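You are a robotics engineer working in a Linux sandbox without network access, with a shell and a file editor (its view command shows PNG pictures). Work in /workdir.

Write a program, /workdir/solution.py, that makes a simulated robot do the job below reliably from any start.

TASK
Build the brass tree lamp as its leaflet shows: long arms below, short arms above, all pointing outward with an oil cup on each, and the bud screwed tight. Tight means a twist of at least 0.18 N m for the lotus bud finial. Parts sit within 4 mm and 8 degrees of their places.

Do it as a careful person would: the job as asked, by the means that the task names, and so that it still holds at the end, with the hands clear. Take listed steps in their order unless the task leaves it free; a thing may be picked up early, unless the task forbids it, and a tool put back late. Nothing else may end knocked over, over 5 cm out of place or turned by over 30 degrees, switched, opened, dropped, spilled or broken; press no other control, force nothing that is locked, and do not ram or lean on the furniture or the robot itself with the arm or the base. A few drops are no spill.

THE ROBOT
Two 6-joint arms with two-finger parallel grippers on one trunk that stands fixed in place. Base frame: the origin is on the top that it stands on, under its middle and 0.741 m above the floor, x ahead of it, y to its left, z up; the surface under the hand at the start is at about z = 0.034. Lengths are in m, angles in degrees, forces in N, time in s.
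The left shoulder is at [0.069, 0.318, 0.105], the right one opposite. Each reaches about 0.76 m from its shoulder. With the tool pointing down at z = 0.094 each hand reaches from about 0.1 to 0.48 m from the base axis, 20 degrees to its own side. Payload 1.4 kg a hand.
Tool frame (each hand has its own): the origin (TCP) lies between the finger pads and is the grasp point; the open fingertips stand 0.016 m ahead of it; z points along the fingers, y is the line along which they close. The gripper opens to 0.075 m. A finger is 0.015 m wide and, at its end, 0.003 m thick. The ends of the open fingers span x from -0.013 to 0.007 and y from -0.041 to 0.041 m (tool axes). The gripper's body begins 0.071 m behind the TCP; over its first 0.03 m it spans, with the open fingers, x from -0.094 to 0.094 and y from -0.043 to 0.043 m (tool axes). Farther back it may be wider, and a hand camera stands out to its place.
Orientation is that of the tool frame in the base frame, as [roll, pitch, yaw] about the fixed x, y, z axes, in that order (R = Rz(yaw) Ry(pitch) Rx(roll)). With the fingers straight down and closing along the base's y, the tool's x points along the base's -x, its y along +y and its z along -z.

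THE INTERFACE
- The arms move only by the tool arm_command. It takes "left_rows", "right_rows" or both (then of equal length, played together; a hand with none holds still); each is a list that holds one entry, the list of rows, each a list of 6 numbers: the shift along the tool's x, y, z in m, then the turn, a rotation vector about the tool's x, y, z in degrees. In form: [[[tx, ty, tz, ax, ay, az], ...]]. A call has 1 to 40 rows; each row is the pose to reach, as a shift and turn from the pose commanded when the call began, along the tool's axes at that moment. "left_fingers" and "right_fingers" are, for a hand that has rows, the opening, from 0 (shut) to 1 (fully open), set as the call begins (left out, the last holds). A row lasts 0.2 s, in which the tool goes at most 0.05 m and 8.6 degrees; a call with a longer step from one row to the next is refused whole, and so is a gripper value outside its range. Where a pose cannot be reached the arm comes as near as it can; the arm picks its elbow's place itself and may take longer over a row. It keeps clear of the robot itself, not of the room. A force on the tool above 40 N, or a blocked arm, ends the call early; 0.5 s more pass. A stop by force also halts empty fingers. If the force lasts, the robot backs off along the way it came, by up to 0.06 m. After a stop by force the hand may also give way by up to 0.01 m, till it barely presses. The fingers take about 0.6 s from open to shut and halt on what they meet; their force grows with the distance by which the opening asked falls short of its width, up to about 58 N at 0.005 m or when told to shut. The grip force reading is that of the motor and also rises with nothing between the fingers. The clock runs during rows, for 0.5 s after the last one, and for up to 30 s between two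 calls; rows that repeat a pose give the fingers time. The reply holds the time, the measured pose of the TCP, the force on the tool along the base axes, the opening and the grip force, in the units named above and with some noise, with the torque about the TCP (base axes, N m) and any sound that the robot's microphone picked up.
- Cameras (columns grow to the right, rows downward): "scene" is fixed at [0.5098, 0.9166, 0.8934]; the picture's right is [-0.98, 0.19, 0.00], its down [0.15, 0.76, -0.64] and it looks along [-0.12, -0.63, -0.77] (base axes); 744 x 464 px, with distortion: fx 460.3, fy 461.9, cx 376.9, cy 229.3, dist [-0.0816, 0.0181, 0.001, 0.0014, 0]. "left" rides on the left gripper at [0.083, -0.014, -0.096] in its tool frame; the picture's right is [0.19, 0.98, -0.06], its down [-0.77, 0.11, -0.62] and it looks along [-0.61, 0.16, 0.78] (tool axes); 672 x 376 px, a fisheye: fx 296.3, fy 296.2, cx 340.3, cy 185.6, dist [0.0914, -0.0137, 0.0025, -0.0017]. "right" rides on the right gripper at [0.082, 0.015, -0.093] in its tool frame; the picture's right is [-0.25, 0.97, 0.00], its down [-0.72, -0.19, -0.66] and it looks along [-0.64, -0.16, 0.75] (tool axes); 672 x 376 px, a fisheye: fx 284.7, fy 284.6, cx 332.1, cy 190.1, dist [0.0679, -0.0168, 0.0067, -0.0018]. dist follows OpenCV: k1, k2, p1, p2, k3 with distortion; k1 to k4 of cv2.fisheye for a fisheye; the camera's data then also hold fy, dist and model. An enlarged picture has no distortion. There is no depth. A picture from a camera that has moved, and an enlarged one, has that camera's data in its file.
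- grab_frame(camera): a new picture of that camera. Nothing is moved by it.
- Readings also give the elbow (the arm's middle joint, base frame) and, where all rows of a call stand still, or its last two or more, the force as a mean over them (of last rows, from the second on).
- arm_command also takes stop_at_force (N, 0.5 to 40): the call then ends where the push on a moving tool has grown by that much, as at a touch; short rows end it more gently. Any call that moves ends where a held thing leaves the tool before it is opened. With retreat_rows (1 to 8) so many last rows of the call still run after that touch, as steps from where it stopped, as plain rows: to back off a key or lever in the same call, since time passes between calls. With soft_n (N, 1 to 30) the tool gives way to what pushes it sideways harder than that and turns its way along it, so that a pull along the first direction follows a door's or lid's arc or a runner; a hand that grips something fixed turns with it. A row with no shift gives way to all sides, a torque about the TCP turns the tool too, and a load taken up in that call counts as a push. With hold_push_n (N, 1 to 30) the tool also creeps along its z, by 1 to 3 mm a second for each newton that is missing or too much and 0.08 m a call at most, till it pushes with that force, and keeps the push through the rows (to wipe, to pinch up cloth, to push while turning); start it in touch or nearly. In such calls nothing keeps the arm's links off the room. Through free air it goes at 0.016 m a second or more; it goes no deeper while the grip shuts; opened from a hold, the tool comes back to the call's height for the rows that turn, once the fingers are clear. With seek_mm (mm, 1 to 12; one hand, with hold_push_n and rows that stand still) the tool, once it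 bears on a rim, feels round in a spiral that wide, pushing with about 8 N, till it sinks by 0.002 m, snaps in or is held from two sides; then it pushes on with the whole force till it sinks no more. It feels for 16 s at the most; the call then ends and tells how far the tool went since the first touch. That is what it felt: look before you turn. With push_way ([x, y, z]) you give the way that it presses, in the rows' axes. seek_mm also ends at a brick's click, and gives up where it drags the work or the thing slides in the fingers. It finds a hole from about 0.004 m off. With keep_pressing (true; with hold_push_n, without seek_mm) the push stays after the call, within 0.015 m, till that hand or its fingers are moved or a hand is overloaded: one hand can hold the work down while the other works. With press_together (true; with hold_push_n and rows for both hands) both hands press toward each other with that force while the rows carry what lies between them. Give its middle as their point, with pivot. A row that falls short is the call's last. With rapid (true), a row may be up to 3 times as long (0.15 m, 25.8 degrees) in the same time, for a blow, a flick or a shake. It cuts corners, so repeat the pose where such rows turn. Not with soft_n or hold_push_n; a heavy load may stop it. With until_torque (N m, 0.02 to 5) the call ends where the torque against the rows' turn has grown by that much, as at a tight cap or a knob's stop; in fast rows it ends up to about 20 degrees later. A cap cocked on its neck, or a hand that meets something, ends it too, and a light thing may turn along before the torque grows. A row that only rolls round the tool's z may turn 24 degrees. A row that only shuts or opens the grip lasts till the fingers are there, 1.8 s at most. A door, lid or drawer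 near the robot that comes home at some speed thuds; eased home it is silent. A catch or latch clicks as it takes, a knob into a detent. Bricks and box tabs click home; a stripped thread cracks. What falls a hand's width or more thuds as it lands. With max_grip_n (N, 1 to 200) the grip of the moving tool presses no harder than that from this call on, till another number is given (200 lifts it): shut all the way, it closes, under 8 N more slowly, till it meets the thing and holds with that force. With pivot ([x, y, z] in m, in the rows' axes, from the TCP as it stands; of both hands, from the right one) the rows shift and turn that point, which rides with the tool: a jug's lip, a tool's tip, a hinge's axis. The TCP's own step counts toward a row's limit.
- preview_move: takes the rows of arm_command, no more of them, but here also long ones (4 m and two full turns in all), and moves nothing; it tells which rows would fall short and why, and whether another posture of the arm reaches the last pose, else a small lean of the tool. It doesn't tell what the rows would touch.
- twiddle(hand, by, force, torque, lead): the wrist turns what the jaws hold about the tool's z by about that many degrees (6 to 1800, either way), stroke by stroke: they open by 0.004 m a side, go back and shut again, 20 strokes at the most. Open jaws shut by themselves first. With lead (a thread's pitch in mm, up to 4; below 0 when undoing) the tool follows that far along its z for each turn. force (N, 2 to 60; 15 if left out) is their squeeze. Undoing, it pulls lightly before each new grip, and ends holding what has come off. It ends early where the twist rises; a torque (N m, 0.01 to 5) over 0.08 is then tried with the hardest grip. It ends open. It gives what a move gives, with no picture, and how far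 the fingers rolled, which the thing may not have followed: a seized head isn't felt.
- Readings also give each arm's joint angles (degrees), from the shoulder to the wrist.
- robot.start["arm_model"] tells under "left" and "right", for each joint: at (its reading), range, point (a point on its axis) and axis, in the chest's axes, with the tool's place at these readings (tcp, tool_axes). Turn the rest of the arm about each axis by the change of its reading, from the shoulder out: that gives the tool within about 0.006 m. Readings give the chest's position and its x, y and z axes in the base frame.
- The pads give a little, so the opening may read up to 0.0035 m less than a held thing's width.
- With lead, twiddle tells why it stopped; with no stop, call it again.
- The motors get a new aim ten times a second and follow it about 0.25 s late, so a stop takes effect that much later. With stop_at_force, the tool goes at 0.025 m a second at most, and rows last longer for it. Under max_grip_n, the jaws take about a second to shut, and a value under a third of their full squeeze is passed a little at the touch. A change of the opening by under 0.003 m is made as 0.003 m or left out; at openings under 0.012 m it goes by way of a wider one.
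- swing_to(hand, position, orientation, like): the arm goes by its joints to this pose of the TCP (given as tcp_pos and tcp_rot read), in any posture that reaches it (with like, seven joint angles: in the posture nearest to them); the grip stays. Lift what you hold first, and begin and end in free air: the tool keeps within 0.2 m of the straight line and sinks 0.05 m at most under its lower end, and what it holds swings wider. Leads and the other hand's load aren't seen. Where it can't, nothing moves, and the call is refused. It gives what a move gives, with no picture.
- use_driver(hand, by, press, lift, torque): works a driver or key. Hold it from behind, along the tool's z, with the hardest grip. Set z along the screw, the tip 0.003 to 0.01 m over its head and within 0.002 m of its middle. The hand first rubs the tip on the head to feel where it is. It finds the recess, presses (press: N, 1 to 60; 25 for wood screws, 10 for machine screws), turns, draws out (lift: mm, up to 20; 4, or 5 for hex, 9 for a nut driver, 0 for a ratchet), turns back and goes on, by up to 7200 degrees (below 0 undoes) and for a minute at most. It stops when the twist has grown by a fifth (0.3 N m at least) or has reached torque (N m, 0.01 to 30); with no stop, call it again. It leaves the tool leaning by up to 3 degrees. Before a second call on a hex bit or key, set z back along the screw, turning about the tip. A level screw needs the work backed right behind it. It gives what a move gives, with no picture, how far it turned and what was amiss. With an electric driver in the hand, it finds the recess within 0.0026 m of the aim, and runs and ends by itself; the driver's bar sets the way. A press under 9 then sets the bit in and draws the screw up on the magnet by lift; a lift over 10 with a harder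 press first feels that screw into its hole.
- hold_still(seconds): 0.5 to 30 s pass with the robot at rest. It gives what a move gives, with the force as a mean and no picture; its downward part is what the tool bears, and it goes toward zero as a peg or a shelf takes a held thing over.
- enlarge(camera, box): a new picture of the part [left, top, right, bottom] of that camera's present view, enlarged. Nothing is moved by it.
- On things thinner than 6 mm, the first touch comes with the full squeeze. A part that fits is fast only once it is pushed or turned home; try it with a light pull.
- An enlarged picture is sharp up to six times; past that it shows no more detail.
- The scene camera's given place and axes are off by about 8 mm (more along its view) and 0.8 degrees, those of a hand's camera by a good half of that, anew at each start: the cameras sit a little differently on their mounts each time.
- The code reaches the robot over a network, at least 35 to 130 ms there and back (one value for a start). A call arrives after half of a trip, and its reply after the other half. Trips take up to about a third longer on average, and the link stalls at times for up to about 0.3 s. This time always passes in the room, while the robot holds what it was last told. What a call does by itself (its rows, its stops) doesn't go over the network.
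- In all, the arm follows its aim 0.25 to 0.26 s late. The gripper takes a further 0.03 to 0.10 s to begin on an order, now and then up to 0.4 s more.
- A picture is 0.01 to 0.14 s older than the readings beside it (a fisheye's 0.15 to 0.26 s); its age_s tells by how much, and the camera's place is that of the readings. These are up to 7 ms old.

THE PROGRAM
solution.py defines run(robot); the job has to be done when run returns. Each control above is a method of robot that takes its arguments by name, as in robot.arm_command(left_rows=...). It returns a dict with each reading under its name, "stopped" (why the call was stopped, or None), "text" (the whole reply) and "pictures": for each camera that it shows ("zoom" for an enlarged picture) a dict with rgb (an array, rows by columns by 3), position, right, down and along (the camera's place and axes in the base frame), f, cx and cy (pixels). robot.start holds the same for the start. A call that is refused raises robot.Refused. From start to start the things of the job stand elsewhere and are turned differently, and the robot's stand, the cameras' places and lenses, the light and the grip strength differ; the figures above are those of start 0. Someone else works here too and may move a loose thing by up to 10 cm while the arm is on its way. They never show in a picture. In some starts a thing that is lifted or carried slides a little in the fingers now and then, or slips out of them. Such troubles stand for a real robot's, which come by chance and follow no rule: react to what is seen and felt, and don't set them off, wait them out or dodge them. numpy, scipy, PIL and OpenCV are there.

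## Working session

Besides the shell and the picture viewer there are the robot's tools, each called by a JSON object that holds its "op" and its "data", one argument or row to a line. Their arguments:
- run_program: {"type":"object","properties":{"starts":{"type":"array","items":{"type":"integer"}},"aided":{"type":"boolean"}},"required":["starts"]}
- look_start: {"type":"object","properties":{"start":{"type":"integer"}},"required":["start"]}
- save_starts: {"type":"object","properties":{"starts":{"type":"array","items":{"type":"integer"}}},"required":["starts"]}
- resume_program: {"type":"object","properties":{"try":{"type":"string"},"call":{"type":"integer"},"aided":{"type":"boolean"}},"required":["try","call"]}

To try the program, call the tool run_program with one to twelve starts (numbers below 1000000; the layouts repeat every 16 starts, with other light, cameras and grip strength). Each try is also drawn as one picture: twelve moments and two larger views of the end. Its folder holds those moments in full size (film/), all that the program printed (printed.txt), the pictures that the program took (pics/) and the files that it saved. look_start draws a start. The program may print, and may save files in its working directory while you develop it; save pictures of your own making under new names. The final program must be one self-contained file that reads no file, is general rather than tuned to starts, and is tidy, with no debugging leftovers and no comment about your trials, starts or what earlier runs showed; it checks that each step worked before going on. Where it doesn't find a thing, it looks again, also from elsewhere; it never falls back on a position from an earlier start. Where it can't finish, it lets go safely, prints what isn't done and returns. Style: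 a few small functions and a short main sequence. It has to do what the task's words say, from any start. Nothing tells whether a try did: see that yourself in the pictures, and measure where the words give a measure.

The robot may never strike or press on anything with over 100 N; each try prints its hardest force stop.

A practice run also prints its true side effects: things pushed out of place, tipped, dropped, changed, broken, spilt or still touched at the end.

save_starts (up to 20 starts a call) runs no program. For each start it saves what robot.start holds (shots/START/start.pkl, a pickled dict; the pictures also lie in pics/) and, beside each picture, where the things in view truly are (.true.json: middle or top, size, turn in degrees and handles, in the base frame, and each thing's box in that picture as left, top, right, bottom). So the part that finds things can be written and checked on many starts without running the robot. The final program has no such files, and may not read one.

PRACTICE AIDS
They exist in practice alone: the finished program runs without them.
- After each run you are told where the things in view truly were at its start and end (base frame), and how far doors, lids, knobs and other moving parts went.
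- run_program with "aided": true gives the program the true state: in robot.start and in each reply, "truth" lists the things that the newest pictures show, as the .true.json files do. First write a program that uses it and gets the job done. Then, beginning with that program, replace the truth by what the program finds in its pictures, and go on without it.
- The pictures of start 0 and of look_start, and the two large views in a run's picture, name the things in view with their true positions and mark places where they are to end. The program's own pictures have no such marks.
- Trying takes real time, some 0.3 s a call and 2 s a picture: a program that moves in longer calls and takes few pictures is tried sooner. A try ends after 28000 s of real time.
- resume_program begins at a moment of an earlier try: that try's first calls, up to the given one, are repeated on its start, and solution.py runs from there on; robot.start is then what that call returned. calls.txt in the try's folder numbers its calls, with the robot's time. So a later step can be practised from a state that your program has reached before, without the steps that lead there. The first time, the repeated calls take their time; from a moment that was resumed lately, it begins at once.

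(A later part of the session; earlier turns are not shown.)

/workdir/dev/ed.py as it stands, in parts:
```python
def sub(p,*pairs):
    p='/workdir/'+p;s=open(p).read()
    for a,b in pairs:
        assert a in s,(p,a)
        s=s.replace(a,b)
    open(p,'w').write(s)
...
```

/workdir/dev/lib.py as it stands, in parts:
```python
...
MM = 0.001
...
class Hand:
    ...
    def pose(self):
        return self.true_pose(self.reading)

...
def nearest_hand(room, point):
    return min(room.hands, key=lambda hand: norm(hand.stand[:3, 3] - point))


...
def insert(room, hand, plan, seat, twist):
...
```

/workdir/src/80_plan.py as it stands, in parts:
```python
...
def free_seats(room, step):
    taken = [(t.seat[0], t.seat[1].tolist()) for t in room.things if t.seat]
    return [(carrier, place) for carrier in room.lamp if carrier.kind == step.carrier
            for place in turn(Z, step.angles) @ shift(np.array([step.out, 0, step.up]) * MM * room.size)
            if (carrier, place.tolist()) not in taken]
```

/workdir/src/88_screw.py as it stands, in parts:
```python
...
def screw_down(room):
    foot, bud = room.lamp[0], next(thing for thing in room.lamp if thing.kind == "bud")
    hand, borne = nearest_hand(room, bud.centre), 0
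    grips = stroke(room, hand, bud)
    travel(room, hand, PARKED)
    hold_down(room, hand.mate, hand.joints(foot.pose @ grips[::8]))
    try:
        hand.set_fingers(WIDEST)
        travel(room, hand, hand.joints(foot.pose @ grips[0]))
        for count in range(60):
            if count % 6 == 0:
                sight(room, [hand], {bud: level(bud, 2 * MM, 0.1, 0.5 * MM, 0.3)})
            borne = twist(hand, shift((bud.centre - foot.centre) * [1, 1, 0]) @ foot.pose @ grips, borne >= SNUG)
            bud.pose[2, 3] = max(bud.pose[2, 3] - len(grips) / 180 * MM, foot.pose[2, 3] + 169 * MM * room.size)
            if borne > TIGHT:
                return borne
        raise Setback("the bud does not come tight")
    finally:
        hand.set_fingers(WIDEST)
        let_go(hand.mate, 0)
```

```bash
cd /workdir; cat build.py dev/prelude.py dev/trace.py dev/main_c.py dev/all.sh dev/dry.py dev/mock.py dev/cached.py dev/ed.py
```

```text
import glob,sys
body='\n\n'.join(open(f).read().rstrip('\n')+'\n' for f in sorted(glob.glob('/workdir/src/*.py')))
open('/workdir/dev/lib.py','w').write(body)
if sys.argv[1:]!=['lib']:
    open('/workdir/solution.py','w').write(body+''.join('\n\n'+open(f).read() for f in sys.argv[1:]))
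import time,pickle,os,sys
np.set_printoptions(precision=2,suppress=True,linewidth=200)
def restore(robot,f=None):
    c=pickle.load(open(f"/workdir/cache/{f or os.getcwd().split('start')[-1]}.pkl",'rb'))
    if robot.start is None: robot.start=c['start']
    room=Room(robot);room.height,room.ahead,room.edge,room.size=c['height'],c['ahead'],c['edge'],c['size'];room.cruise=OVER_PARTS
    room.shapes={k:s.sized(room.size) for k,s in make_shapes().items()}
    room.things=[Thing(k,room.shapes[k],T) for k,T in c['things']]
    for h,(e,g,t) in zip(room.hands,c['hands']): h.set_errors(e);h.grey,h.table_hue=g,t
    return room
def rise(room):
    for hand in room.hands:
        hand.anchor();hand.sweep(hand.q + [0, -12, -10, 0, 0, 0]);hand.sweep([hand.q[0], *PARKED[1:]])
    for hand in room.hands: travel(room,hand,PARKED)
def save_state(room,name):
    ix={t:i for i,t in enumerate(room.things)}
    pickle.dump(([(t.kind,t.pose,t.seat and (ix[t.seat[0]],t.seat[1]),t.lost) for t in room.things],[(ix.get(h.load),h.grip,h.opening,h.bracket,h.lens,h.errors,h.grey,h.table_hue) for h in room.hands],(room.height,room.ahead,room.edge,room.size),{k:v for k,v in room.hands[0].reply.items() if k!='pictures'}),open(name,'wb'))
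def load_state(robot,path):
    ts,hs,r,reply=pickle.load(open(path,'rb'))
    robot.start=dict(robot.start or reply,pictures={'left':hs[0][4],'right':hs[1][4]})
    room=Room(robot);room.height,room.ahead,room.edge,room.size=r;room.cruise=OVER_PARTS
    room.shapes={k:s.sized(room.size) for k,s in make_shapes().items()}
    room.things=[Thing(t[0],room.shapes[t[0]],t[1]) for t in ts]
    for t,(_,_,s,l) in zip(room.things,ts): t.seat=s and (room.things[s[0]],s[1]);t.lost=l
    for h,(l,h.grip,h.opening,h.bracket,_,e,h.grey,h.table_hue) in zip(room.hands,hs):
        h.set_errors(e);h.load=None if l is None else room.things[l];h.forget_aim()
        back=(h.bracket@[0,0,-.014,1])[:3]/MM;h.palm=np.vstack([PALM,balls(back,back,21),balls(back,(-15,0,-135),11)])
    return room
LOG=open('log.txt','w');T0=time.time();NPIC=[0];NFIT=[0]
def log(*a): print('%4.0f'%(time.time()-T0),*a,file=LOG,flush=True)
_vinit=View.__init__
def vinit(self,hand,picture): _vinit(self,hand,picture);self.picture=picture
View.__init__=vinit
_fit=fit
def pack(t): return (t.kind,t.pose,t.shape.size)
def fit(spreads,views,others=(),sizes=0):
    if sys._getframe(1).f_code.co_name=='fit_guess': return _fit(spreads,views,others,sizes)
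    pre=[(pack(t),s) for t,s in spreads.items()]
    _fit(spreads,views,others,sizes);NFIT[0]+=1
    vs=[dict(name=v.hand.name,rgb=cv2.imencode('.png',v.rgb)[1],f=v.f,centre=v.centre,pose=v.pose,opening=v.opening,other_arm=v.other_arm,hand=(v.hand.mount,v.hand.palm,v.hand.grey,v.hand.table_hue)) for v in views]
    pickle.dump((pre,[(t.pose,t.quality) for t in spreads],[pack(t) for t in others if t not in spreads],vs),open(f'fit{NFIT[0]}.pkl','wb'))
    log(f'  fit{NFIT[0]}',*[f'{t.kind} q{t.quality:.2f} {np.round((t.pose-p[1])[:3,3]*1e3,1)} {np.round(unscrew(t.pose@inv(p[1]))[3:],1)}' for t,(p,_) in zip(spreads,pre)])
def traced(f):
    def g(*a,**k):
        log(f.__name__,*[getattr(x,'name',None) or getattr(x,'kind','') for x in a if hasattr(x,'name') or hasattr(x,'kind')])
        return f(*a,**k)
    return g
for _n in 'pick hand_over insert put_down drag screw_down review_lamp inspect look_about shelve first_look'.split():
    if _n in globals(): globals()[_n]=traced(globals()[_n])
_glide=Hand.glide
def glide(self,*goals,**k):
    _glide(self,*goals,**k);c=sys._getframe(1).f_code.co_name
    log('    glide',c,np.round((self.pose-goals[-1])[:3,3]*1e3,1),np.round(unscrew(self.pose@inv(goals[-1]))[3:],1),'z%.1f'%(self.pose[2,3]*1e3),'F',self.read('ft_force'),'T',self.read('torque'))
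Hand.glide=glide
_sf=Hand.set_fingers
def sf(self,o,**k): _sf(self,o,**k);log('    fingers',self.name,'%.1f -> %.1f'%(o*1e3,self.opening*1e3),self.read('grip_force'),'F',self.read('ft_force'))
Hand.set_fingers=sf
_cmd=Hand.command
def cmd(self,aims,**k):
    try: _cmd(self,aims,**k)
    finally:
        extra=[l for l in self.reply['text'].split('\n') if l and not l.startswith(('left_','right_','time_s','chest','left joints','right joints'))]
        if extra: log('    TEXT',extra,self.q.round(1).tolist(),self.mate.q.round(1).tolist())
Hand.command=cmd
_setback=Setback.__init__
def sbi(self,*a): _setback(self,*a);log('SETBACK',*a)
Setback.__init__=sbi
_run=run
def run(robot):
    global Room,first_look
    room=restore(robot);things=room.things;Room=lambda r:room
    room.places=np.array([(*t.centre[:2],room.height) for t in things])
    rise(room)
    _run(robot)
#!/bin/bash
# usage: all.sh script.py  -> runs over all surveyed starts in two processes
export OMP_NUM_THREADS=1 OPENBLAS_NUM_THREADS=1
python3 $1 ${A:-6 12 16 17 18 19 20 21} > /tmp/o1 2>&1 & python3 $1 ${B:-23 24 26 27 29 30 31} > /tmp/o2 2>&1; wait; cat /tmp/o1 /tmp/o2
"""dry run of solution.py on the kinematic mock, without vision"""
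from cached import *
import os,traceback
for f in sys.argv[1:]:
    os.makedirs(f'/tmp/dry_start{f}',exist_ok=True);os.chdir(f'/tmp/dry_start{f}')
    G={};exec(compile(open('/workdir/solution.py').read(),'/workdir/solution.py','exec'),G)
    def sight(room,hands,spreads,p=None):
        for t in spreads: t.lost=False
    def grasp(hand,thing,w,**k): hand.set_fingers(w);hand.grip=inv(thing.pose)@hand.pose
    def review(room):
        for t in room.lamp: t.lost=False
    _drag=G['drag'];_gl=G['Hand'].glide;last=[]
    def gl(self,*g,**k):
        last[:]=[(g[0]-self.goal)[:3,3]];_gl(self,*g,**k)
    G['Hand'].glide=gl
    def drag(room,t):
        _drag(room,t);t.lost=False;t.pose=shift(last[0]*.7)@t.pose;G['log']('dragged',last[0])
    def twist(h,arc,g): h.glide(arc[0]);h.play(arc[::3]);return .4
    def look(*a): raise SystemExit('missing')
    G.update(sight=sight,grasp=grasp,review_lamp=review,drag=drag,twist=twist,look_about=look)
    m=Mock(pickle.load(open(f'/workdir/cache/{f}.pkl','rb'))['start']);t0=time.process_time()
    try: G['run'](m)
    except SystemExit as e: print(e)
    except Exception: traceback.print_exc()
    L=open('log.txt').read()
    print('==',f,'cpu %.0f'%(time.process_time()-t0),'calls',m.calls,'rows',m.rows,{k:L.count(' '+k+' ')-L.count('glide '+k) for k in 'pick hand_over insert put_down drag'.split()},flush=True)
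from off import *
class Mock:
    Refused=type("Refused",(Exception,),{})
    """kinematic stand-in: reaches every row exactly"""
    def __init__(s,start):
        s.start=start;s.state=dict(start,stopped=None,text='');s.rows=0;s.calls=0
    def T(s,n):
        T=shift(np.array(s.state[n+'_tcp_pos'],float));T[:3,:3]=Rotation.from_euler('xyz',s.state[n+'_tcp_rot'],degrees=True).as_matrix();return T
    def arm_command(s,**k):
        s.calls+=1
        for n in ('left','right'):
            if n+'_rows' in k:
                R=screw(k[n+'_rows'][0]);s.rows+=len(R);assert len(R)<=40
                st=unscrew(inv(np.concatenate([np.eye(4)[None],R[:-1]]))@R);m=3 if k.get('rapid') else 1
                assert norm(st[:,:3],axis=1).max()<.05*m and norm(st[:,3:],axis=1).max()<8.6*m,st
                T=s.T(n)@R[-1];s.state=dict(s.state,**{n+'_tcp_pos':T[:3,3],n+'_tcp_rot':Rotation.from_matrix(T[:3,:3]).as_euler('xyz',degrees=True)})
                if n+'_fingers' in k: s.state[n+'_opening']=k[n+'_fingers']*.075
        return s.state
    def swing_to(s,**k): return s.state
    def hold_still(s,**k): return s.state
def mocked(room):
    room.robot=Mock(room.robot.start)
    for h in room.hands: h.robot=room.robot
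    return room
from mock import *
exec(open('/workdir/dev/prelude.py').read())
def cached(f):
    r=Fake();r.start=None
    return mocked(restore(r,f))
def sub(p,*pairs):
    p='/workdir/'+p;s=open(p).read()
    for a,b in pairs:
        assert a in s,(p,a)
        s=s.replace(a,b)
    open(p,'w').write(s)
def cut(p,a,b,new):
    p='/workdir/'+p;s=open(p).read();i=s.index(a);j=s.index(b,i+1) if b else len(s)
    open(p,'w').write(s[:i]+new+s[j:])
```

```bash
cd /workdir; python3 - <<'E'
import sys;sys.path.insert(0,'dev')
from ed import *
sub('src/80_plan.py',('''    taken = [(t.seat[0], t.seat[1].tolist()) for t in room.things if t.seat]
''','''    taken = [(t.seat[0], t.seat[1][:2].tolist()) for t in room.lamp if t.kind == step.kind]
'''),('if (carrier, place.tolist()) not in taken]','if (carrier, place[:2].tolist()) not in taken]'))
sub('src/88_screw.py',('''            bud.pose[2, 3] = max(bud.pose[2, 3] - len(grips) / 180 * MM, foot.pose[2, 3] + 169 * MM * room.size)
''','''            place[2, 3] = max(place[2, 3] - len(grips) / 180 * MM, 170 * MM * room.size)
            bud.pose[2, 3] = (foot.pose @ place)[2, 3]
'''),('''    hand, borne = nearest_hand(room, bud.centre), 0
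''','''    hand, place, borne = nearest_hand(room, bud.centre), bud.seat[1], 0
'''))
E
python3 build.py dev/prelude.py dev/trace.py dev/main_c.py; cd dev; free -m; df -h /workdir | tail -1; (OMP_NUM_THREADS=1 OPENBLAS_NUM_THREADS=1 nohup nice python3 dry.py 6 19 24 26 27 29 30 31 > /tmp/dry_all.txt 2>&1 &)
```

```text
               total        used        free      shared  buff/cache   available
Mem:            3984         343        2897          13         968        3641
Swap:              0           0           0
/dev/vda        252G  4.8G   77G   6% /
```

{"op": "run_program", "data": {
  "starts": [12,16,17,18,20],
  "aided": true
}}

```text
start 12: the program ran to its end; ended at 2273 s after 1158 calls; force stops 0; side effects: none; picture: runs/029_start12/film.png
truly, at the start (base frame, m): lamp foot middle [0.364, -0.12, 0.081], turned -91.0 degrees; large cross middle [0.202, -0.001, 0.002], turned 71.0 degrees; long lamp arm middle [0.332, 0.089, -0.001], turned 124.0 degrees; oil cup middle [0.255, -0.293, 0.007], turned 46.0 degrees; long lamp arm middle [0.271, 0.218, -0.001], turned 16.0 degrees; oil cup middle [0.25, 0.068, 0.007], turned 64.0 degrees; long lamp arm middle [0.349, 0.017, -0.001], turned 17.0 degrees; oil cup middle [0.025, 0.152, 0.007], turned -152.0 degrees; long lamp arm middle [0.519, -0.079, -0.001], turned 115.0 degrees; oil cup middle [0.129, 0.064, 0.007], turned -118.0 degrees; small cross middle [0.153, -0.153, 0.002], turned -99.0 degrees; short lamp arm middle [0.227, -0.107, 0.0], turned 155.0 degrees; oil cup middle [0.329, -0.304, 0.007], turned 108.0 degrees; short lamp arm middle [0.303, -0.387, 0.0], turned 112.0 degrees; oil cup middle [0.488, -0.198, 0.007], turned 150.0 degrees; short lamp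 arm middle [0.178, -0.424, 0.0], turned 47.0 degrees
truly, at the end (base frame, m): lamp foot middle [0.362, -0.124, 0.081], turned -93.0 degrees; large cross middle [0.362, -0.124, 0.066], turned -4.0 degrees; long lamp arm middle [0.358, -0.188, 0.085], turned -94.0 degrees; oil cup middle [0.415, -0.077, 0.197], turned 117.0 degrees; long lamp arm middle [0.426, -0.129, 0.085], turned -4.0 degrees; oil cup middle [0.355, -0.229, 0.117], turned 31.0 degrees; long lamp arm middle [0.367, -0.061, 0.085], turned 86.0 degrees; oil cup middle [0.37, -0.02, 0.117], turned 103.0 degrees; long lamp arm middle [0.299, -0.12, 0.085], turned 176.0 degrees; oil cup middle [0.467, -0.132, 0.117], turned 158.0 degrees; small cross middle [0.363, -0.124, 0.145], turned -47.0 degrees; short lamp arm middle [0.332, -0.091, 0.165], turned 133.0 degrees; oil cup middle [0.312, -0.172, 0.197], turned 150.0 degrees; short lamp arm middle [0.394, -0.158, 0.165], turned -47.0 degrees; oil cup middle [0.41, -0.176, 0.197], turned 123.0 degrees; short lamp arm middle [0.33, -0.155, 0.165], turned -137.0 degrees
Setback: the large cross is not where it should be
Setback: the long arm is not on its seat
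Setback: the long arm does not slide on
Setback: the cup slipped from the fingers
Setback: the cup has moved
Setback: the cup has moved
Setback: the cup has moved
Setback: the cup has moved
Setback: the cup has moved
Setback: the cup has moved
The lamp is built, and the bud bore 0.34 N m.

start 16: the program ran to its end; ended at 440 s after 247 calls; force stops 0; side effects: none; picture: runs/029_start16/film.png
truly, at the start (base frame, m): lamp foot middle [0.319, 0.349, 0.085], turned 19.0 degrees; large cross middle [0.415, 0.595, 0.009], turned 20.0 degrees; long lamp arm middle [0.628, 0.572, 0.006], turned 69.0 degrees; oil cup middle [0.475, 0.224, 0.014], turned -151.0 degrees; long lamp arm middle [0.616, 0.156, 0.006], turned 148.0 degrees; oil cup middle [0.417, 0.186, 0.014], turned -111.0 degrees; long lamp arm middle [0.745, 0.245, 0.006], turned -116.0 degrees; oil cup middle [0.373, 0.519, 0.014], turned -30.0 degrees; long lamp arm middle [0.513, 0.407, 0.006], turned -26.0 degrees; oil cup middle [0.437, 0.307, 0.014], turned 30.0 degrees; small cross middle [0.526, -0.016, 0.009], turned 84.0 degrees; short lamp arm middle [0.536, 0.101, 0.006], turned -119.0 degrees; oil cup middle [0.358, 0.135, 0.014], turned 150.0 degrees; short lamp arm middle [0.417, 0.088, 0.006], turned -34.0 degrees; oil cup middle [0.207, 0.055, 0.014], turned -95.0 degrees; short lamp arm middle [0.218, -0.166, 0.006], turned 58.0 degrees
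truly, at the end (base frame, m): lamp foot middle [0.325, 0.351, 0.085], turned 19.0 degrees; large cross middle [0.416, 0.591, 0.009], turned 87.0 degrees; long lamp arm middle [0.628, 0.572, 0.006], turned 69.0 degrees; oil cup middle [0.475, 0.224, 0.014], turned -151.0 degrees; long lamp arm middle [0.616, 0.156, 0.006], turned 148.0 degrees; oil cup middle [0.417, 0.186, 0.014], turned -111.0 degrees; long lamp arm middle [0.669, 0.198, 0.006], turned -87.0 degrees; oil cup middle [0.373, 0.519, 0.014], turned -30.0 degrees; long lamp arm middle [0.513, 0.407, 0.006], turned -26.0 degrees; oil cup middle [0.437, 0.307, 0.014], turned 30.0 degrees; small cross middle [0.526, -0.016, 0.009], turned 84.0 degrees; short lamp arm middle [0.536, 0.101, 0.006], turned -119.0 degrees; oil cup middle [0.358, 0.135, 0.014], turned 150.0 degrees; short lamp arm middle [0.417, 0.088, 0.006], turned -34.0 degrees; oil cup middle [0.207, 0.055, 0.014], turned -95.0 degrees; short lamp arm middle [0.218, -0.166, 0.006], turned 58.0 degrees
Setback: the fingers missed the large cross
Setback: the fingers missed the large cross
Setback: the fingers missed the large cross
Setback: the fingers missed the large cross
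Setback: the fingers missed the large cross
Setback: the fingers missed the large cross
Setback: the fingers missed the large cross
Setback: the fingers missed the large cross
Setback: the fingers missed the large cross
Setback: the fingers missed the large cross
Setback: the fingers missed the large cross
Setback: the fingers missed the large cross
Setback: the large cross is not on its seat
Not done: 1 x large cross not fitted, 1 x spacer not fitted, 1 x small cross not fitted, 1 x bud not fitted, 4 x long arm not fitted, 4 x short arm not fitted, 8 x cup not fitted, the bud's twist is 0.00 N m.

start 17: the program ran to its end; ended at 119 s after 52 calls; force stops 0; side effects: none; picture: runs/029_start17/film.png
truly, at the start (base frame, m): lamp foot middle [0.275, 0.335, 0.087], turned 165.0 degrees; large cross middle [0.419, -0.138, 0.003], turned 129.0 degrees; long lamp arm middle [0.748, 0.281, 0.024], turned 141.0 degrees; oil cup middle [0.349, 0.08, 0.008], turned -71.0 degrees; long lamp arm middle [0.575, 0.242, 0.0], turned -51.0 degrees; oil cup middle [0.496, 0.142, 0.008], turned -143.0 degrees; long lamp arm middle [0.616, 0.109, 0.0], turned 138.0 degrees; oil cup middle [0.576, 0.51, 0.008], turned -122.0 degrees; long lamp arm middle [0.456, 0.044, 0.0], turned 150.0 degrees; oil cup middle [0.66, 0.505, 0.008], turned 101.0 degrees; small cross middle [0.218, 0.129, 0.003], turned -152.0 degrees; short lamp arm middle [0.359, 0.143, 0.0], turned 0.0 degrees; oil cup middle [0.406, 0.471, 0.008], turned -159.0 degrees; short lamp arm middle [0.228, -0.003, 0.0], turned 79.0 degrees; oil cup middle [0.097, -0.051, 0.008], turned 2.0 degrees; short lamp arm middle [0.301, -0.211, 0.0], turned 119.0 degrees
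truly, at the end (base frame, m): lamp foot middle [0.275, 0.335, 0.087], turned 165.0 degrees; large cross middle [0.419, -0.138, 0.003], turned 129.0 degrees; long lamp arm middle [0.748, 0.281, 0.024], turned 141.0 degrees; oil cup middle [0.349, 0.08, 0.008], turned -71.0 degrees; long lamp arm middle [0.575, 0.242, 0.0], turned -51.0 degrees; oil cup middle [0.496, 0.142, 0.008], turned -143.0 degrees; long lamp arm middle [0.616, 0.109, 0.0], turned 138.0 degrees; oil cup middle [0.576, 0.51, 0.008], turned -122.0 degrees; long lamp arm middle [0.456, 0.044, 0.0], turned 150.0 degrees; oil cup middle [0.488, 0.415, 0.008], turned 143.0 degrees; small cross middle [0.218, 0.129, 0.003], turned -152.0 degrees; short lamp arm middle [0.359, 0.143, 0.0], turned 0.0 degrees; oil cup middle [0.406, 0.471, 0.008], turned -159.0 degrees; short lamp arm middle [0.228, -0.003, 0.0], turned 79.0 degrees; oil cup middle [0.097, -0.051, 0.008], turned 2.0 degrees; short lamp arm middle [0.301, -0.211, 0.0], turned 119.0 degrees
Setback: no hand reaches the long arm
Setback: the cup is not where it should be
Setback: no hand reaches the long arm
Setback: no hand reaches the long arm
Setback: no hand reaches the long arm
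Setback: no hand reaches the long arm
Setback: no hand reaches the long arm
Setback: no hand reaches the long arm
Setback: no hand reaches the long arm
Setback: no hand reaches the long arm
Setback: no hand reaches the long arm
Setback: no hand reaches the long arm
Setback: no hand reaches the long arm
Setback: no hand reaches the long arm
Setback: no hand reaches the long arm
Setback: no hand reaches the long arm
Not done: 1 x large cross not fitted, 1 x spacer not fitted, 1 x small cross not fitted, 1 x bud not fitted, 4 x long arm not fitted, 4 x short arm not fitted, 8 x cup not fitted, the bud's twist is 0.00 N m.

start 18: the program ran to its end; ended at 608 s after 312 calls; force stops 0; side effects: tl long1 is still touched; picture: runs/029_start18/film.png
truly, at the start (base frame, m): lamp foot middle [0.367, 0.165, 0.081], turned 154.0 degrees; large cross middle [0.414, 0.357, 0.002], turned -107.0 degrees; long lamp arm middle [0.748, 0.378, -0.002], turned 165.0 degrees; oil cup middle [0.564, 0.579, 0.006], turned -90.0 degrees; long lamp arm middle [0.253, 0.416, -0.002], turned -170.0 degrees; oil cup middle [0.38, 0.523, 0.006], turned 87.0 degrees; oil cup middle [0.523, 0.365, 0.006], turned -96.0 degrees; long lamp arm middle [0.476, 0.229, -0.002], turned 38.0 degrees; oil cup middle [0.142, 0.234, 0.006], turned 69.0 degrees; small cross middle [0.293, 0.305, 0.002], turned 55.0 degrees; short lamp arm middle [0.544, 0.009, -0.001], turned 147.0 degrees; oil cup middle [0.114, 0.098, 0.006], turned -27.0 degrees; short lamp arm middle [0.505, 0.125, -0.001], turned -39.0 degrees; oil cup middle [0.073, -0.14, 0.006], turned 115.0 degrees; short lamp arm middle [0.359, -0.186, -0.001], turned 169.0 degrees; oil cup middle [0.297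, -0.218, 0.006], turned -74.0 degrees
truly, at the end (base frame, m): lamp foot middle [0.367, 0.165, 0.081], turned 154.0 degrees; large cross middle [0.367, 0.166, 0.067], turned -115.0 degrees; long lamp arm middle [0.609, 0.466, -0.002], turned 122.0 degrees; oil cup middle [0.564, 0.579, 0.006], turned -90.0 degrees; long lamp arm middle [0.311, 0.191, 0.132], turned 159.0 degrees; oil cup middle [0.38, 0.523, 0.006], turned 87.0 degrees; long lamp arm middle [0.57, 0.509, -0.002], turned 76.0 degrees; oil cup middle [0.523, 0.365, 0.006], turned -96.0 degrees; long lamp arm middle [0.426, 0.138, 0.084], turned -25.0 degrees; oil cup middle [0.142, 0.234, 0.006], turned 69.0 degrees; small cross middle [0.293, 0.305, 0.002], turned 55.0 degrees; short lamp arm middle [0.544, 0.009, -0.001], turned 147.0 degrees; oil cup middle [0.114, 0.098, 0.006], turned -27.0 degrees; short lamp arm middle [0.444, 0.452, -0.001], turned -45.0 degrees; oil cup middle [0.073, -0.14, 0.006], turned 115.0 degrees; short lamp arm middle [0.359, -0.186, -0.001], turned 169.0 degrees
Setback: no hand reaches the long arm
Setback: no hand reaches the long arm
Setback: no hand reaches the long arm
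Setback: no hand reaches the long arm
Setback: no hand reaches the long arm
Setback: the long arm is not where it should be
Setback: row 3 steps farther than a row can; nothing moved
Setback: row 1 steps farther than a row can; nothing moved
Setback: the long arm cannot be laid down as it is held
Setback: row 1 steps farther than a row can; nothing moved
Setback: row 1 steps farther than a row can; nothing moved
Setback: the long arm cannot be laid down as it is held
Setback: row 1 steps farther than a row can; nothing moved
Setback: row 1 steps farther than a row can; nothing moved
Setback: the long arm cannot be laid down as it is held
Setback: row 1 steps farther than a row can; nothing moved
Setback: row 1 steps farther than a row can; nothing moved
Setback: the long arm cannot be laid down as it is held
Not done: 1 x spacer not fitted, 1 x small cross not fitted, 1 x bud not fitted, 3 x long arm not fitted, 4 x short arm not fitted, 8 x cup not fitted, the bud's twist is 0.00 N m.

start 20: the program ran to its end; ended at 669 s after 305 calls; force stops 0; side effects: none; picture: runs/029_start20/film.png
truly, at the start (base frame, m): lamp foot middle [0.304, 0.093, 0.089], turned -100.0 degrees; large cross middle [0.324, -0.034, 0.002], turned -67.0 degrees; long lamp arm middle [0.338, 0.197, -0.001], turned -169.0 degrees; oil cup middle [0.214, 0.495, 0.007], turned 126.0 degrees; long lamp arm middle [0.207, 0.177, -0.001], turned -73.0 degrees; oil cup middle [0.113, 0.061, 0.007], turned -30.0 degrees; long lamp arm middle [0.529, 0.215, -0.001], turned 11.0 degrees; oil cup middle [0.563, 0.289, 0.007], turned -138.0 degrees; long lamp arm middle [0.205, 0.348, -0.001], turned 12.0 degrees; oil cup middle [0.219, 0.39, 0.007], turned 13.0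 degrees; small cross middle [0.5, 0.5, 0.002], turned 10.0 degrees; short lamp arm middle [0.404, -0.334, -0.001], turned 123.0 degrees; oil cup middle [0.508, 0.06, 0.007], turned 9.0 degrees; short lamp arm middle [0.443, -0.125, 0.028], turned 3.0 degrees; oil cup middle [0.278, -0.23, 0.007], turned -9.0 degrees; short lamp arm middle [0.306, -0.117, -0.001], turned 1.0 degrees
truly, at the end (base frame, m): lamp foot middle [0.33, 0.132, 0.089], turned -100.0 degrees; large cross middle [0.33, 0.132, 0.073], turned 170.0 degrees; long lamp arm middle [0.344, 0.22, -0.001], turned -176.0 degrees; oil cup middle [0.214, 0.495, 0.007], turned 126.0 degrees; long lamp arm middle [0.317, 0.062, 0.094], turned -100.0 degrees; oil cup middle [0.113, 0.061, 0.007], turned -30.0 degrees; long lamp arm middle [0.4, 0.119, 0.094], turned -10.0 degrees; oil cup middle [0.563, 0.289, 0.007], turned -138.0 degrees; long lamp arm middle [0.26, 0.145, 0.094], turned 170.0 degrees; oil cup middle [0.219, 0.39, 0.007], turned 13.0 degrees; small cross middle [0.5, 0.5, 0.002], turned 10.0 degrees; short lamp arm middle [0.404, -0.334, -0.001], turned 123.0 degrees; oil cup middle [0.508, 0.06, 0.007], turned 9.0 degrees; short lamp arm middle [0.443, -0.125, 0.028], turned 3.0 degrees; oil cup middle [0.278, -0.23, 0.007], turned -9.0 degrees; short lamp arm middle [0.306, -0.117, -0.001], turned 1.0 degrees
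Setback: the long arm is not where it should be
Setback: the right arm was stopped: out of reach
Setback: the long arm does not slide on
Setback: the long arm cannot be laid down as it is held
Setback: the left arm finds no free way
Setback: the left arm finds no free way
Setback: the long arm cannot be laid down as it is held
Setback: the large cross is not where it should be
Setback: the left arm was stopped: out of reach
Setback: the long arm is not on its seat
Setback: no hand reaches the long arm
Setback: no hand reaches the long arm
Setback: no hand reaches the long arm
Setback: no hand reaches the long arm
Setback: no hand reaches the long arm
Setback: no hand reaches the long arm
Setback: no hand reaches the long arm
Setback: no hand reaches the long arm
Setback: no hand reaches the long arm
Setback: no hand reaches the long arm
Setback: no hand reaches the long arm
Setback: no hand reaches the long arm
Setback: no hand reaches the long arm
Not done: 1 x spacer not fitted, 1 x small cross not fitted, 1 x bud not fitted, 1 x long arm not fitted, 4 x short arm not fitted, 8 x cup not fitted, the bud's twist is 0.00 N m.
```

```bash
cd /workdir; cat /tmp/dry_all.txt | uniq -c; grep -v '^ *[0-9]* *\(glide\|fingers\)' runs/029_start12/log.txt | cut -c1-170 | head -90
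```

```text
      1 Setback: no hand reaches the cup
      1 Setback: no hand reaches the long arm
      1 Setback: no hand reaches the cup
      1 Setback: no hand reaches the long arm
      1 Setback: no hand reaches the cup
      1 Setback: no hand reaches the long arm
      1 Setback: no hand reaches the cup
      1 Setback: no hand reaches the long arm
      1 Setback: no hand reaches the cup
      1 Setback: no hand reaches the long arm
      1 Setback: no hand reaches the cup
      1 Setback: no hand reaches the long arm
      1 Setback: no hand reaches the cup
      1 Not done: 1 x large cross not fitted, 1 x spacer not fitted, 1 x small cross not fitted, 1 x bud not fitted, 4 x long arm not fitted, 4 x short arm not fitted, 8 x cup not fitted, the bud's twist is 0.00 N m.
      1 == 6 cpu 31 calls 16 rows 151 {'pick': 1, 'hand_over': 0, 'insert': 0, 'put_down': 1, 'drag': 13}
     23 Setback: no hand reaches the long arm
      1 Not done: 1 x large cross not fitted, 1 x spacer not fitted, 1 x small cross not fitted, 1 x bud not fitted, 4 x long arm not fitted, 4 x short arm not fitted, 8 x cup not fitted, the bud's twist is 0.00 N m.
      1 == 19 cpu 53 calls 40 rows 388 {'pick': 2, 'hand_over': 0, 'insert': 0, 'put_down': 2, 'drag': 25}
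     14 Setback: no hand reaches the long arm
      1 Not done: 1 x large cross not fitted, 1 x spacer not fitted, 1 x small cross not fitted, 1 x bud not fitted, 4 x long arm not fitted, 4 x short arm not fitted, 8 x cup not fitted, the bud's twist is 0.00 N m.
      1 == 24 cpu 28 calls 15 rows 140 {'pick': 1, 'hand_over': 0, 'insert': 0, 'put_down': 1, 'drag': 14}
      1 The lamp is built, and the bud bore 0.40 N m.
      1 == 26 cpu 189 calls 430 rows 3454 {'pick': 21, 'hand_over': 3, 'insert': 20, 'put_down': 1, 'drag': 0}
      1 Setback: the left camera finds no place to look from
      1 The lamp is built, and the bud bore 0.40 N m.
      1 == 27 cpu 182 calls 420 rows 3294 {'pick': 20, 'hand_over': 4, 'insert': 21, 'put_down': 0, 'drag': 0}
     10 Setback: no hand reaches the large cross
      1 The lamp is built, and the bud bore 0.40 N m.
      1 == 29 cpu 162 calls 443 rows 3506 {'pick': 20, 'hand_over': 5, 'insert': 20, 'put_down': 0, 'drag': 12}
      1 Not done: 1 x bud not fitted, 1 x short arm not fitted, 4 x cup not fitted, the bud's twist is 0.00 N m.
      1 == 30 cpu 500 calls 1430 rows 12429 {'pick': 120, 'hand_over': 9, 'insert': 14, 'put_down': 106, 'drag': 0}
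      1 Traceback (most recent call last):
      1   File "/workdir/dev/dry.py", line 22, in <module>
      1     try: G['run'](m)
      1          ~~~~~~~~^^^
      1   File "/workdir/solution.py", line 2032, in run
      1     _run(robot)
      1     ~~~~^^^^^^^
      1   File "/workdir/solution.py", line 1936, in run
      1     if room.failures > 12 or work(room):
      1                              ~~~~^^^^^^
      1   File "/workdir/solution.py", line 1923, in work
      1     advance(room, steps[0])
      1     ~~~~~~~^^^^^^^^^^^^^^^^
      1   File "/workdir/solution.py", line 1906, in advance
      1     return shelve(room, things[room.failures % len(things)])
      1   File "/workdir/solution.py", line 2002, in g
      1     return f(*a,**k)
      1   File "/workdir/solution.py", line 1713, in shelve
      1     return drag(room, thing)
      1   File "/workdir/dev/dry.py", line 17, in drag
      1     _drag(room,t);t.lost=False;t.pose=shift(last[0]*.7)@t.pose;G['log']('dragged',last[0])
      1     ~~~~~^^^^^^^^
      1   File "/workdir/solution.py", line 2002, in g
      1     return f(*a,**k)
      1   File "/workdir/solution.py", line 1699, in drag
      1     hand.glide(end, way_up(hand, end, 0.07)[-1])
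      1     ~~~~~~~~~~^^^^^^^^^^^^^^^^^^^^^^^^^^^^^^^^^^
      1   File "/workdir/dev/dry.py", line 14, in gl
      1     last[:]=[(g[0]-self.goal)[:3,3]];_gl(self,*g,**k)
      1                                      ~~~^^^^^^^^^^^^^
      1   File "/workdir/solution.py", line 2008, in glide
      1     _glide(self,*goals,**k);c=sys._getframe(1).f_code.co_name
      1     ~~~~~~^^^^^^^^^^^^^^^^^
      1   File "/workdir/solution.py", line 315, in glide
      1     self.play([*poses[1:], *self.tool(self.joints(poses[-1]) + np.outer(swings, FRICTION))])
      1     ~~~~~~~~~^^^^^^^^^^^^^^^^^^^^^^^^^^^^^^^^^^^^^^^^^^^^^^^^^^^^^^^^^^^^^^^^^^^^^^^^^^^^^^^
      1   File "/workdir/solution.py", line 265, in play
      1     self.command(aims[i:i + 20], **options)
      1     ~~~~~~~~~~~~^^^^^^^^^^^^^^^^^^^^^^^^^^^
      1   File "/workdir/solution.py", line 2016, in cmd
      1     try: _cmd(self,aims,**k)
      1          ~~~~^^^^^^^^^^^^^^^
      1   File "/workdir/solution.py", line 269, in command
      1     self.reply = self.robot.arm_command(**{f"{self.name}_rows": [rows.tolist()]}, **options)
      1                  ~~~~~~~~~~~~~~~~~~~~~~^^^^^^^^^^^^^^^^^^^^^^^^^^^^^^^^^^^^^^^^^^^^^^^^^^^^^
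      1   File "/workdir/dev/mock.py", line 15, in arm_command
      1     assert norm(st[:,:3],axis=1).max()<.05*m and norm(st[:,3:],axis=1).max()<8.6*m,st
      1            ^^^^^^^^^^^^^^^^^^^^^^^^^^^^^^^^^^^^^^^^^^^^^^^^^^^^^^^^^^^^^^^^^^^^^^^
      1 AssertionError: [[ 0.01 -0.04 -0.04  9.27  1.38  0.6 ]
      7  [-0.    0.01 -0.01 -0.01 -0.   -0.  ]
      1  [-0.    0.01 -0.01 -0.01  0.   -0.  ]
      3  [ 0.   -0.   -0.01  0.5   0.12  0.01]
      5  [ 0.   -0.   -0.01  0.49  0.12  0.01]
      1  [-0.    0.    0.   -0.28 -0.72  0.36]
      1  [ 0.01 -0.   -0.    0.51  1.35 -0.67]
      1  [-0.01  0.    0.   -0.43 -1.14  0.57]]
      1 Setback: no hand reaches the long arm
      1 Setback: no hand reaches the short arm
      1 Setback: no hand reaches the long arm
      1 Setback: no hand reaches the short arm
      1 Setback: no hand reaches the long arm
      1 Setback: no hand reaches the short arm
      1 Setback: no hand reaches the long arm
      1 Setback: no hand reaches the short arm
      1 == 31 cpu 45 calls 16 rows 152 {'pick': 0, 'hand_over': 0, 'insert': 0, 'put_down': 0, 'drag': 10}
  43 shelve short arm
  45 pick left short arm
  52   fit1 short arm q0.88 [ 0.2  0.5 -0.3] [ 0.4 -0.8  0.3]
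  55   fit2 short arm q0.90 [-0.3  0.   0.5] [ 0.1 -0.2  0. ]
  60   fit3 short arm q0.33 [-0.1  1.9 -1. ] [ 0.9 -5.4  2.5]
  60   fit4 short arm q0.85 [ 1.3 -0.6 -1.1] [  3.3 -10.3   3.6]
  60 put_down left
  72   fit5 short arm q0.91 [-1.  -1.1 -0.1] [ 0.4 -3.2  0.4]
  76 pick right large cross
  83   fit6 large cross q0.96 [-1.  -0.2 -0.5] [-1.5  0.4  0.1]
  87   fit7 large cross q0.02 [0.4 1.2 0. ] [-0.   0.   0.2]
  87   fit8 large cross q0.03 [ -6.6 -10.2   0.3] [ 0.  -0.2 -0.7]
  87   fit9 large cross q0.04 [ -9.8 -33.6  -0.5] [-0.6 -1.6 13. ]
  87 SETBACK the large cross is not where it should be
  90 look_about
 121 pick right large cross
 126   fit10 large cross q0.89 [-1.3  1.4  0.8] [0.8 0.2 0. ]
 129   fit11 large cross q0.87 [ 2.9  1.1 -0.8] [0.8 0.3 0.1]
 134   fit12 large cross q0.86 [-0.8 -1.8  0.1] [-0.  -0.1  0.3]
 134 insert right large cross
 147   fit13 large cross q0.91 [-0.  -0.7 -2.5] [-2.6  0.2 -0.2] foot q0.82 [ 0.9 -1.  -0.3] [ 0.1 -0.2 -0.2]
 152   fit14 large cross q0.89 [ 0.   0.  -0.1] [ 0.1 -0.  -0. ] foot q0.85 [-0.3  0.7 -0.4] [0.  0.  0.1]
 185   fit15 large cross q0.59 [ 0.3 -0.8 -0. ] [-0.2 -0.   0.1]
 190   fit16 large cross q0.61 [-0.3 -0.2 -0.3] [-1.   0.7  0. ]
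 201 pick left long arm
 208   fit17 long arm q0.89 [-0.4  0.7 -0.4] [-0.6 -0.2 -0.2]
 211   fit18 long arm q0.86 [ 1.  -0.7  0.5] [-0.2 -0.1  0.2]
 216   fit19 long arm q0.81 [-2.2  2.5 -0.2] [ 1.5  0.2 -7. ]
 216 insert left long arm
 228   fit20 long arm q0.56 [-0.7  0.8  1.1] [-0.1  0.3  0.6] large cross q0.52 [-2.2  0.4  0.4] [-0.  -0.1 -0.1]
 245   fit21 long arm q0.75 [ 1.5  1.5 -0.5] [ 0.6 -0.3 -0.6] large cross q0.52 [0.3 0.3 0.4] [ 0.1  0.1 -1.5]
 250   fit22 long arm q0.80 [ 0.5 -1.3 -0.1] [ 0.4  3.6 -0.5] large cross q0.82 [0.8 0.4 0.8] [0.2 1.7 0.4]
 256 pick left long arm
 265   fit23 long arm q0.90 [ 0.5 -0.7 -0.6] [-0.5 -0.4  0.1]
 268   fit24 long arm q0.88 [-0.7  0.4 -0.2] [-0.   0.   0.1]
 272   fit25 long arm q0.58 [-0.3  2.   0.3] [ 7.4 -5.5 -3.3]
 272 hand_over long arm left
 282   fit26 long arm q0.79 [-0.5  0.4  2. ] [-2.  -0.2 -6.1]
 292   fit27 long arm q0.80 [ 0.9 -1.  -0.2] [ 0.1  0.  -0.7]
 292 hand_over long arm right
 301   fit28 long arm q0.69 [-0.2  0.  -0.3] [-0.4 -0.5  0.4]
 310   fit29 long arm q0.72 [-0.1  1.7  0.6] [0.  0.1 0. ]
 310 insert left long arm
 320   fit30 long arm q0.70 [ 0.4 -0.6 -0.7] [-1.6  0.1 -0.1] large cross q0.58 [ 0.  -0.5 -0.4] [-0.2 -0.2  0. ]
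 338   fit31 long arm q0.48 [-0.2  0.2 -1.1] [ 0.7  0.  -0.1] large cross q0.51 [1.4 1.7 0.3] [ 0.5 -1.1 -0.8]
 339   fit32 long arm q0.49 [-0.7 -1.2  0.6] [-0.2  0.4 -0.5] large cross q0.57 [-1.7 -1.2 -0.4] [-0.  -1.2 -0.4]
 339   fit33 long arm q0.39 [-1.2 -3.8  1.6] [-0.7 -0.4 -1.5] large cross q0.48 [2.6 1.5 0.1] [ 0.4 -1.6 -0.9]
 339 SETBACK the long arm is not on its seat
 347 insert left long arm
 353   fit34 long arm q0.71 [ 0.1 -1.9  0.5] [-0.4 -0.7 -0.2] large cross q0.56 [ 0.3 -1.2  0.4] [-0.1  0.9  0.6]
 390 SETBACK the long arm does not slide on
 396 insert left long arm
 402   fit35 long arm q0.67 [ 0.5 -0.2 -0.4] [-0.1  1.5  0.6] large cross q0.58 [-0.3 -0.4 -0.6] [-0.1 -0.8  0.5]
 418   fit36 long arm q0.54 [-0.4  1.1 -0.4] [ 0.7 -0.2 -0.5] large cross q0.56 [-2.  -0.  -0.5] [-0.1 -0.2 -1.6]
 424   fit37 long arm q0.53 [0.3 0.5 1.1] [-1.8  0.  -1. ] large cross q0.60 [ 0.1 -0.7  0.2] [-1.2  0.7  0.2]
 429 pick right long arm
 439   fit38 long arm q0.85 [ 0.3  0.3 -1.1] [ 0.3 -0.5  0. ]
 442   fit39 long arm q0.82 [-0.6  2.   0.1] [-0.   0.   0.2]
 447   fit40 long arm q0.26 [-0.3  1.7  4.5] [-1.6  2.3  2.3]
 447   fit41 long arm q0.37 [ 2.   4.9 11. ] [-9.8 10.6  5.6]
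 447   fit42 long arm q0.52 [3.5 2.1 2. ] [-6.5 21.8  8.4]
 447 hand_over long arm right
 458   fit43 long arm q0.76 [ 3.  -3.2 -0.5] [-1.8  0.1  0.2]
 471   fit44 long arm q0.82 [ 4.  -2.4 -0.4] [ 2.  -1.3  1.3]
 471 insert left long arm
 488   fit45 long arm q0.69 [0.9 0.2 1.2] [ 0.1 -0.4 -0.4] large cross q0.54 [ 0.1  0.5 -0. ] [ 0.4 -0.1 -0.1]
 501   fit46 long arm q0.76 [ 0.3 -0.  -0.5] [ 0.3 -0.   0. ] large cross q0.80 [1.6 0.7 0.4] [ 0.6 -1.   1.6]
 507   fit47 long arm q0.51 [-0.2  1.   0.9] [ 1.1 -1.4  0.9] large cross q0.44 [-0.4 -0.5  1.6] [ 0.  -0.3  0.1]
 507   fit48 long arm q0.50 [-0.3  0.8  0.9] [ 1.6 -1.6  0.2] large cross q0.46 [-0.8 -0.6  1.8] [ 0.2 -0.3 -1.1]
 508   fit49 long arm q0.51 [-1.  -1.5  0.7] [ 1.5 -1.7 -0.8] large cross q0.41 [ 0.   2.5 -0.7] [ 0.3  0.3 -0.3]
 510 pick left long arm
 517   fit50 long arm q0.84 [ 0.3  0.4 -0.1] [-0.  -0.7  0.2]
 521   fit51 long arm q0.80 [-0.9 -1.3  0.4] [ 0.1 -0.2 -0.1]
 526   fit52 long arm q0.83 [ 0.8  0.4 -0.1] [-0.3  0.4  0.1]
 526 hand_over long arm left
 541   fit53 long arm q0.82 [-0.1  2.2  1.2] [-0.1 -0.1  0.7]
 553   fit54 long arm q0.86 [ 1.1 -1.2  0.5] [-0.3 -0.3 -0.4]
 553 insert right long arm
 570   fit55 long arm q0.78 [ 0.  -0.7  0.1] [ 0.1  0.1 -0.7] large cross q0.75 [-0.  -1.3 -1.9] [-0.1  0.3 -1.1]
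 587   fit56 long arm q0.58 [-0.  -2.2 -0.3] [-0.4 -0.6  0.7] large cross q0.67 [-0.9 -0.2 -0. ] [-0.2  0.4 -0.1]
 592   fit57 long arm q0.71 [ 0.4 -0.4 -0.4] [ 0.6 -0.  -0.4] large cross q0.65 [ 0.5 -0.3 -0.2] [-0.  -0.3  0.1]
 610 pick left cup
 622   fit58 cup q0.96 [1.5 1.2 0.3] [ 0.1 -0.2 -0.1]
 625   fit59 cup q0.86 [-0.1 -1.  -0.1] [-0.1 -0.2  0. ]
 630   fit60 cup q0.90 [-0.5  1.2  0.5] [-1.2  0.8 -0. ]
 630 insert left cup
 643   fit61 cup q0.88 [ 0.1 -0.5 -0.1] [-0.1 -0.1 -0.3] long arm q0.91 [-0.2 -1.  -1.6] [-0.4 -0.1 -0.5]
 659   fit62 cup q0.90 [-0.1  0.4  0.1] [ 0.1  0.1 -0.2] long arm q0.88 [-1.1  0.6 -0.5] [ 0.2 -0.8  0.3]
 664   fit63 cup q0.91 [0.5 0.1 1.3] [ 0.2 -0.4 -0.9] long arm q0.91 [ 0.6 -0.3  1.1] [-0.3  0.4 -0.1]
 678 pick right cup
```

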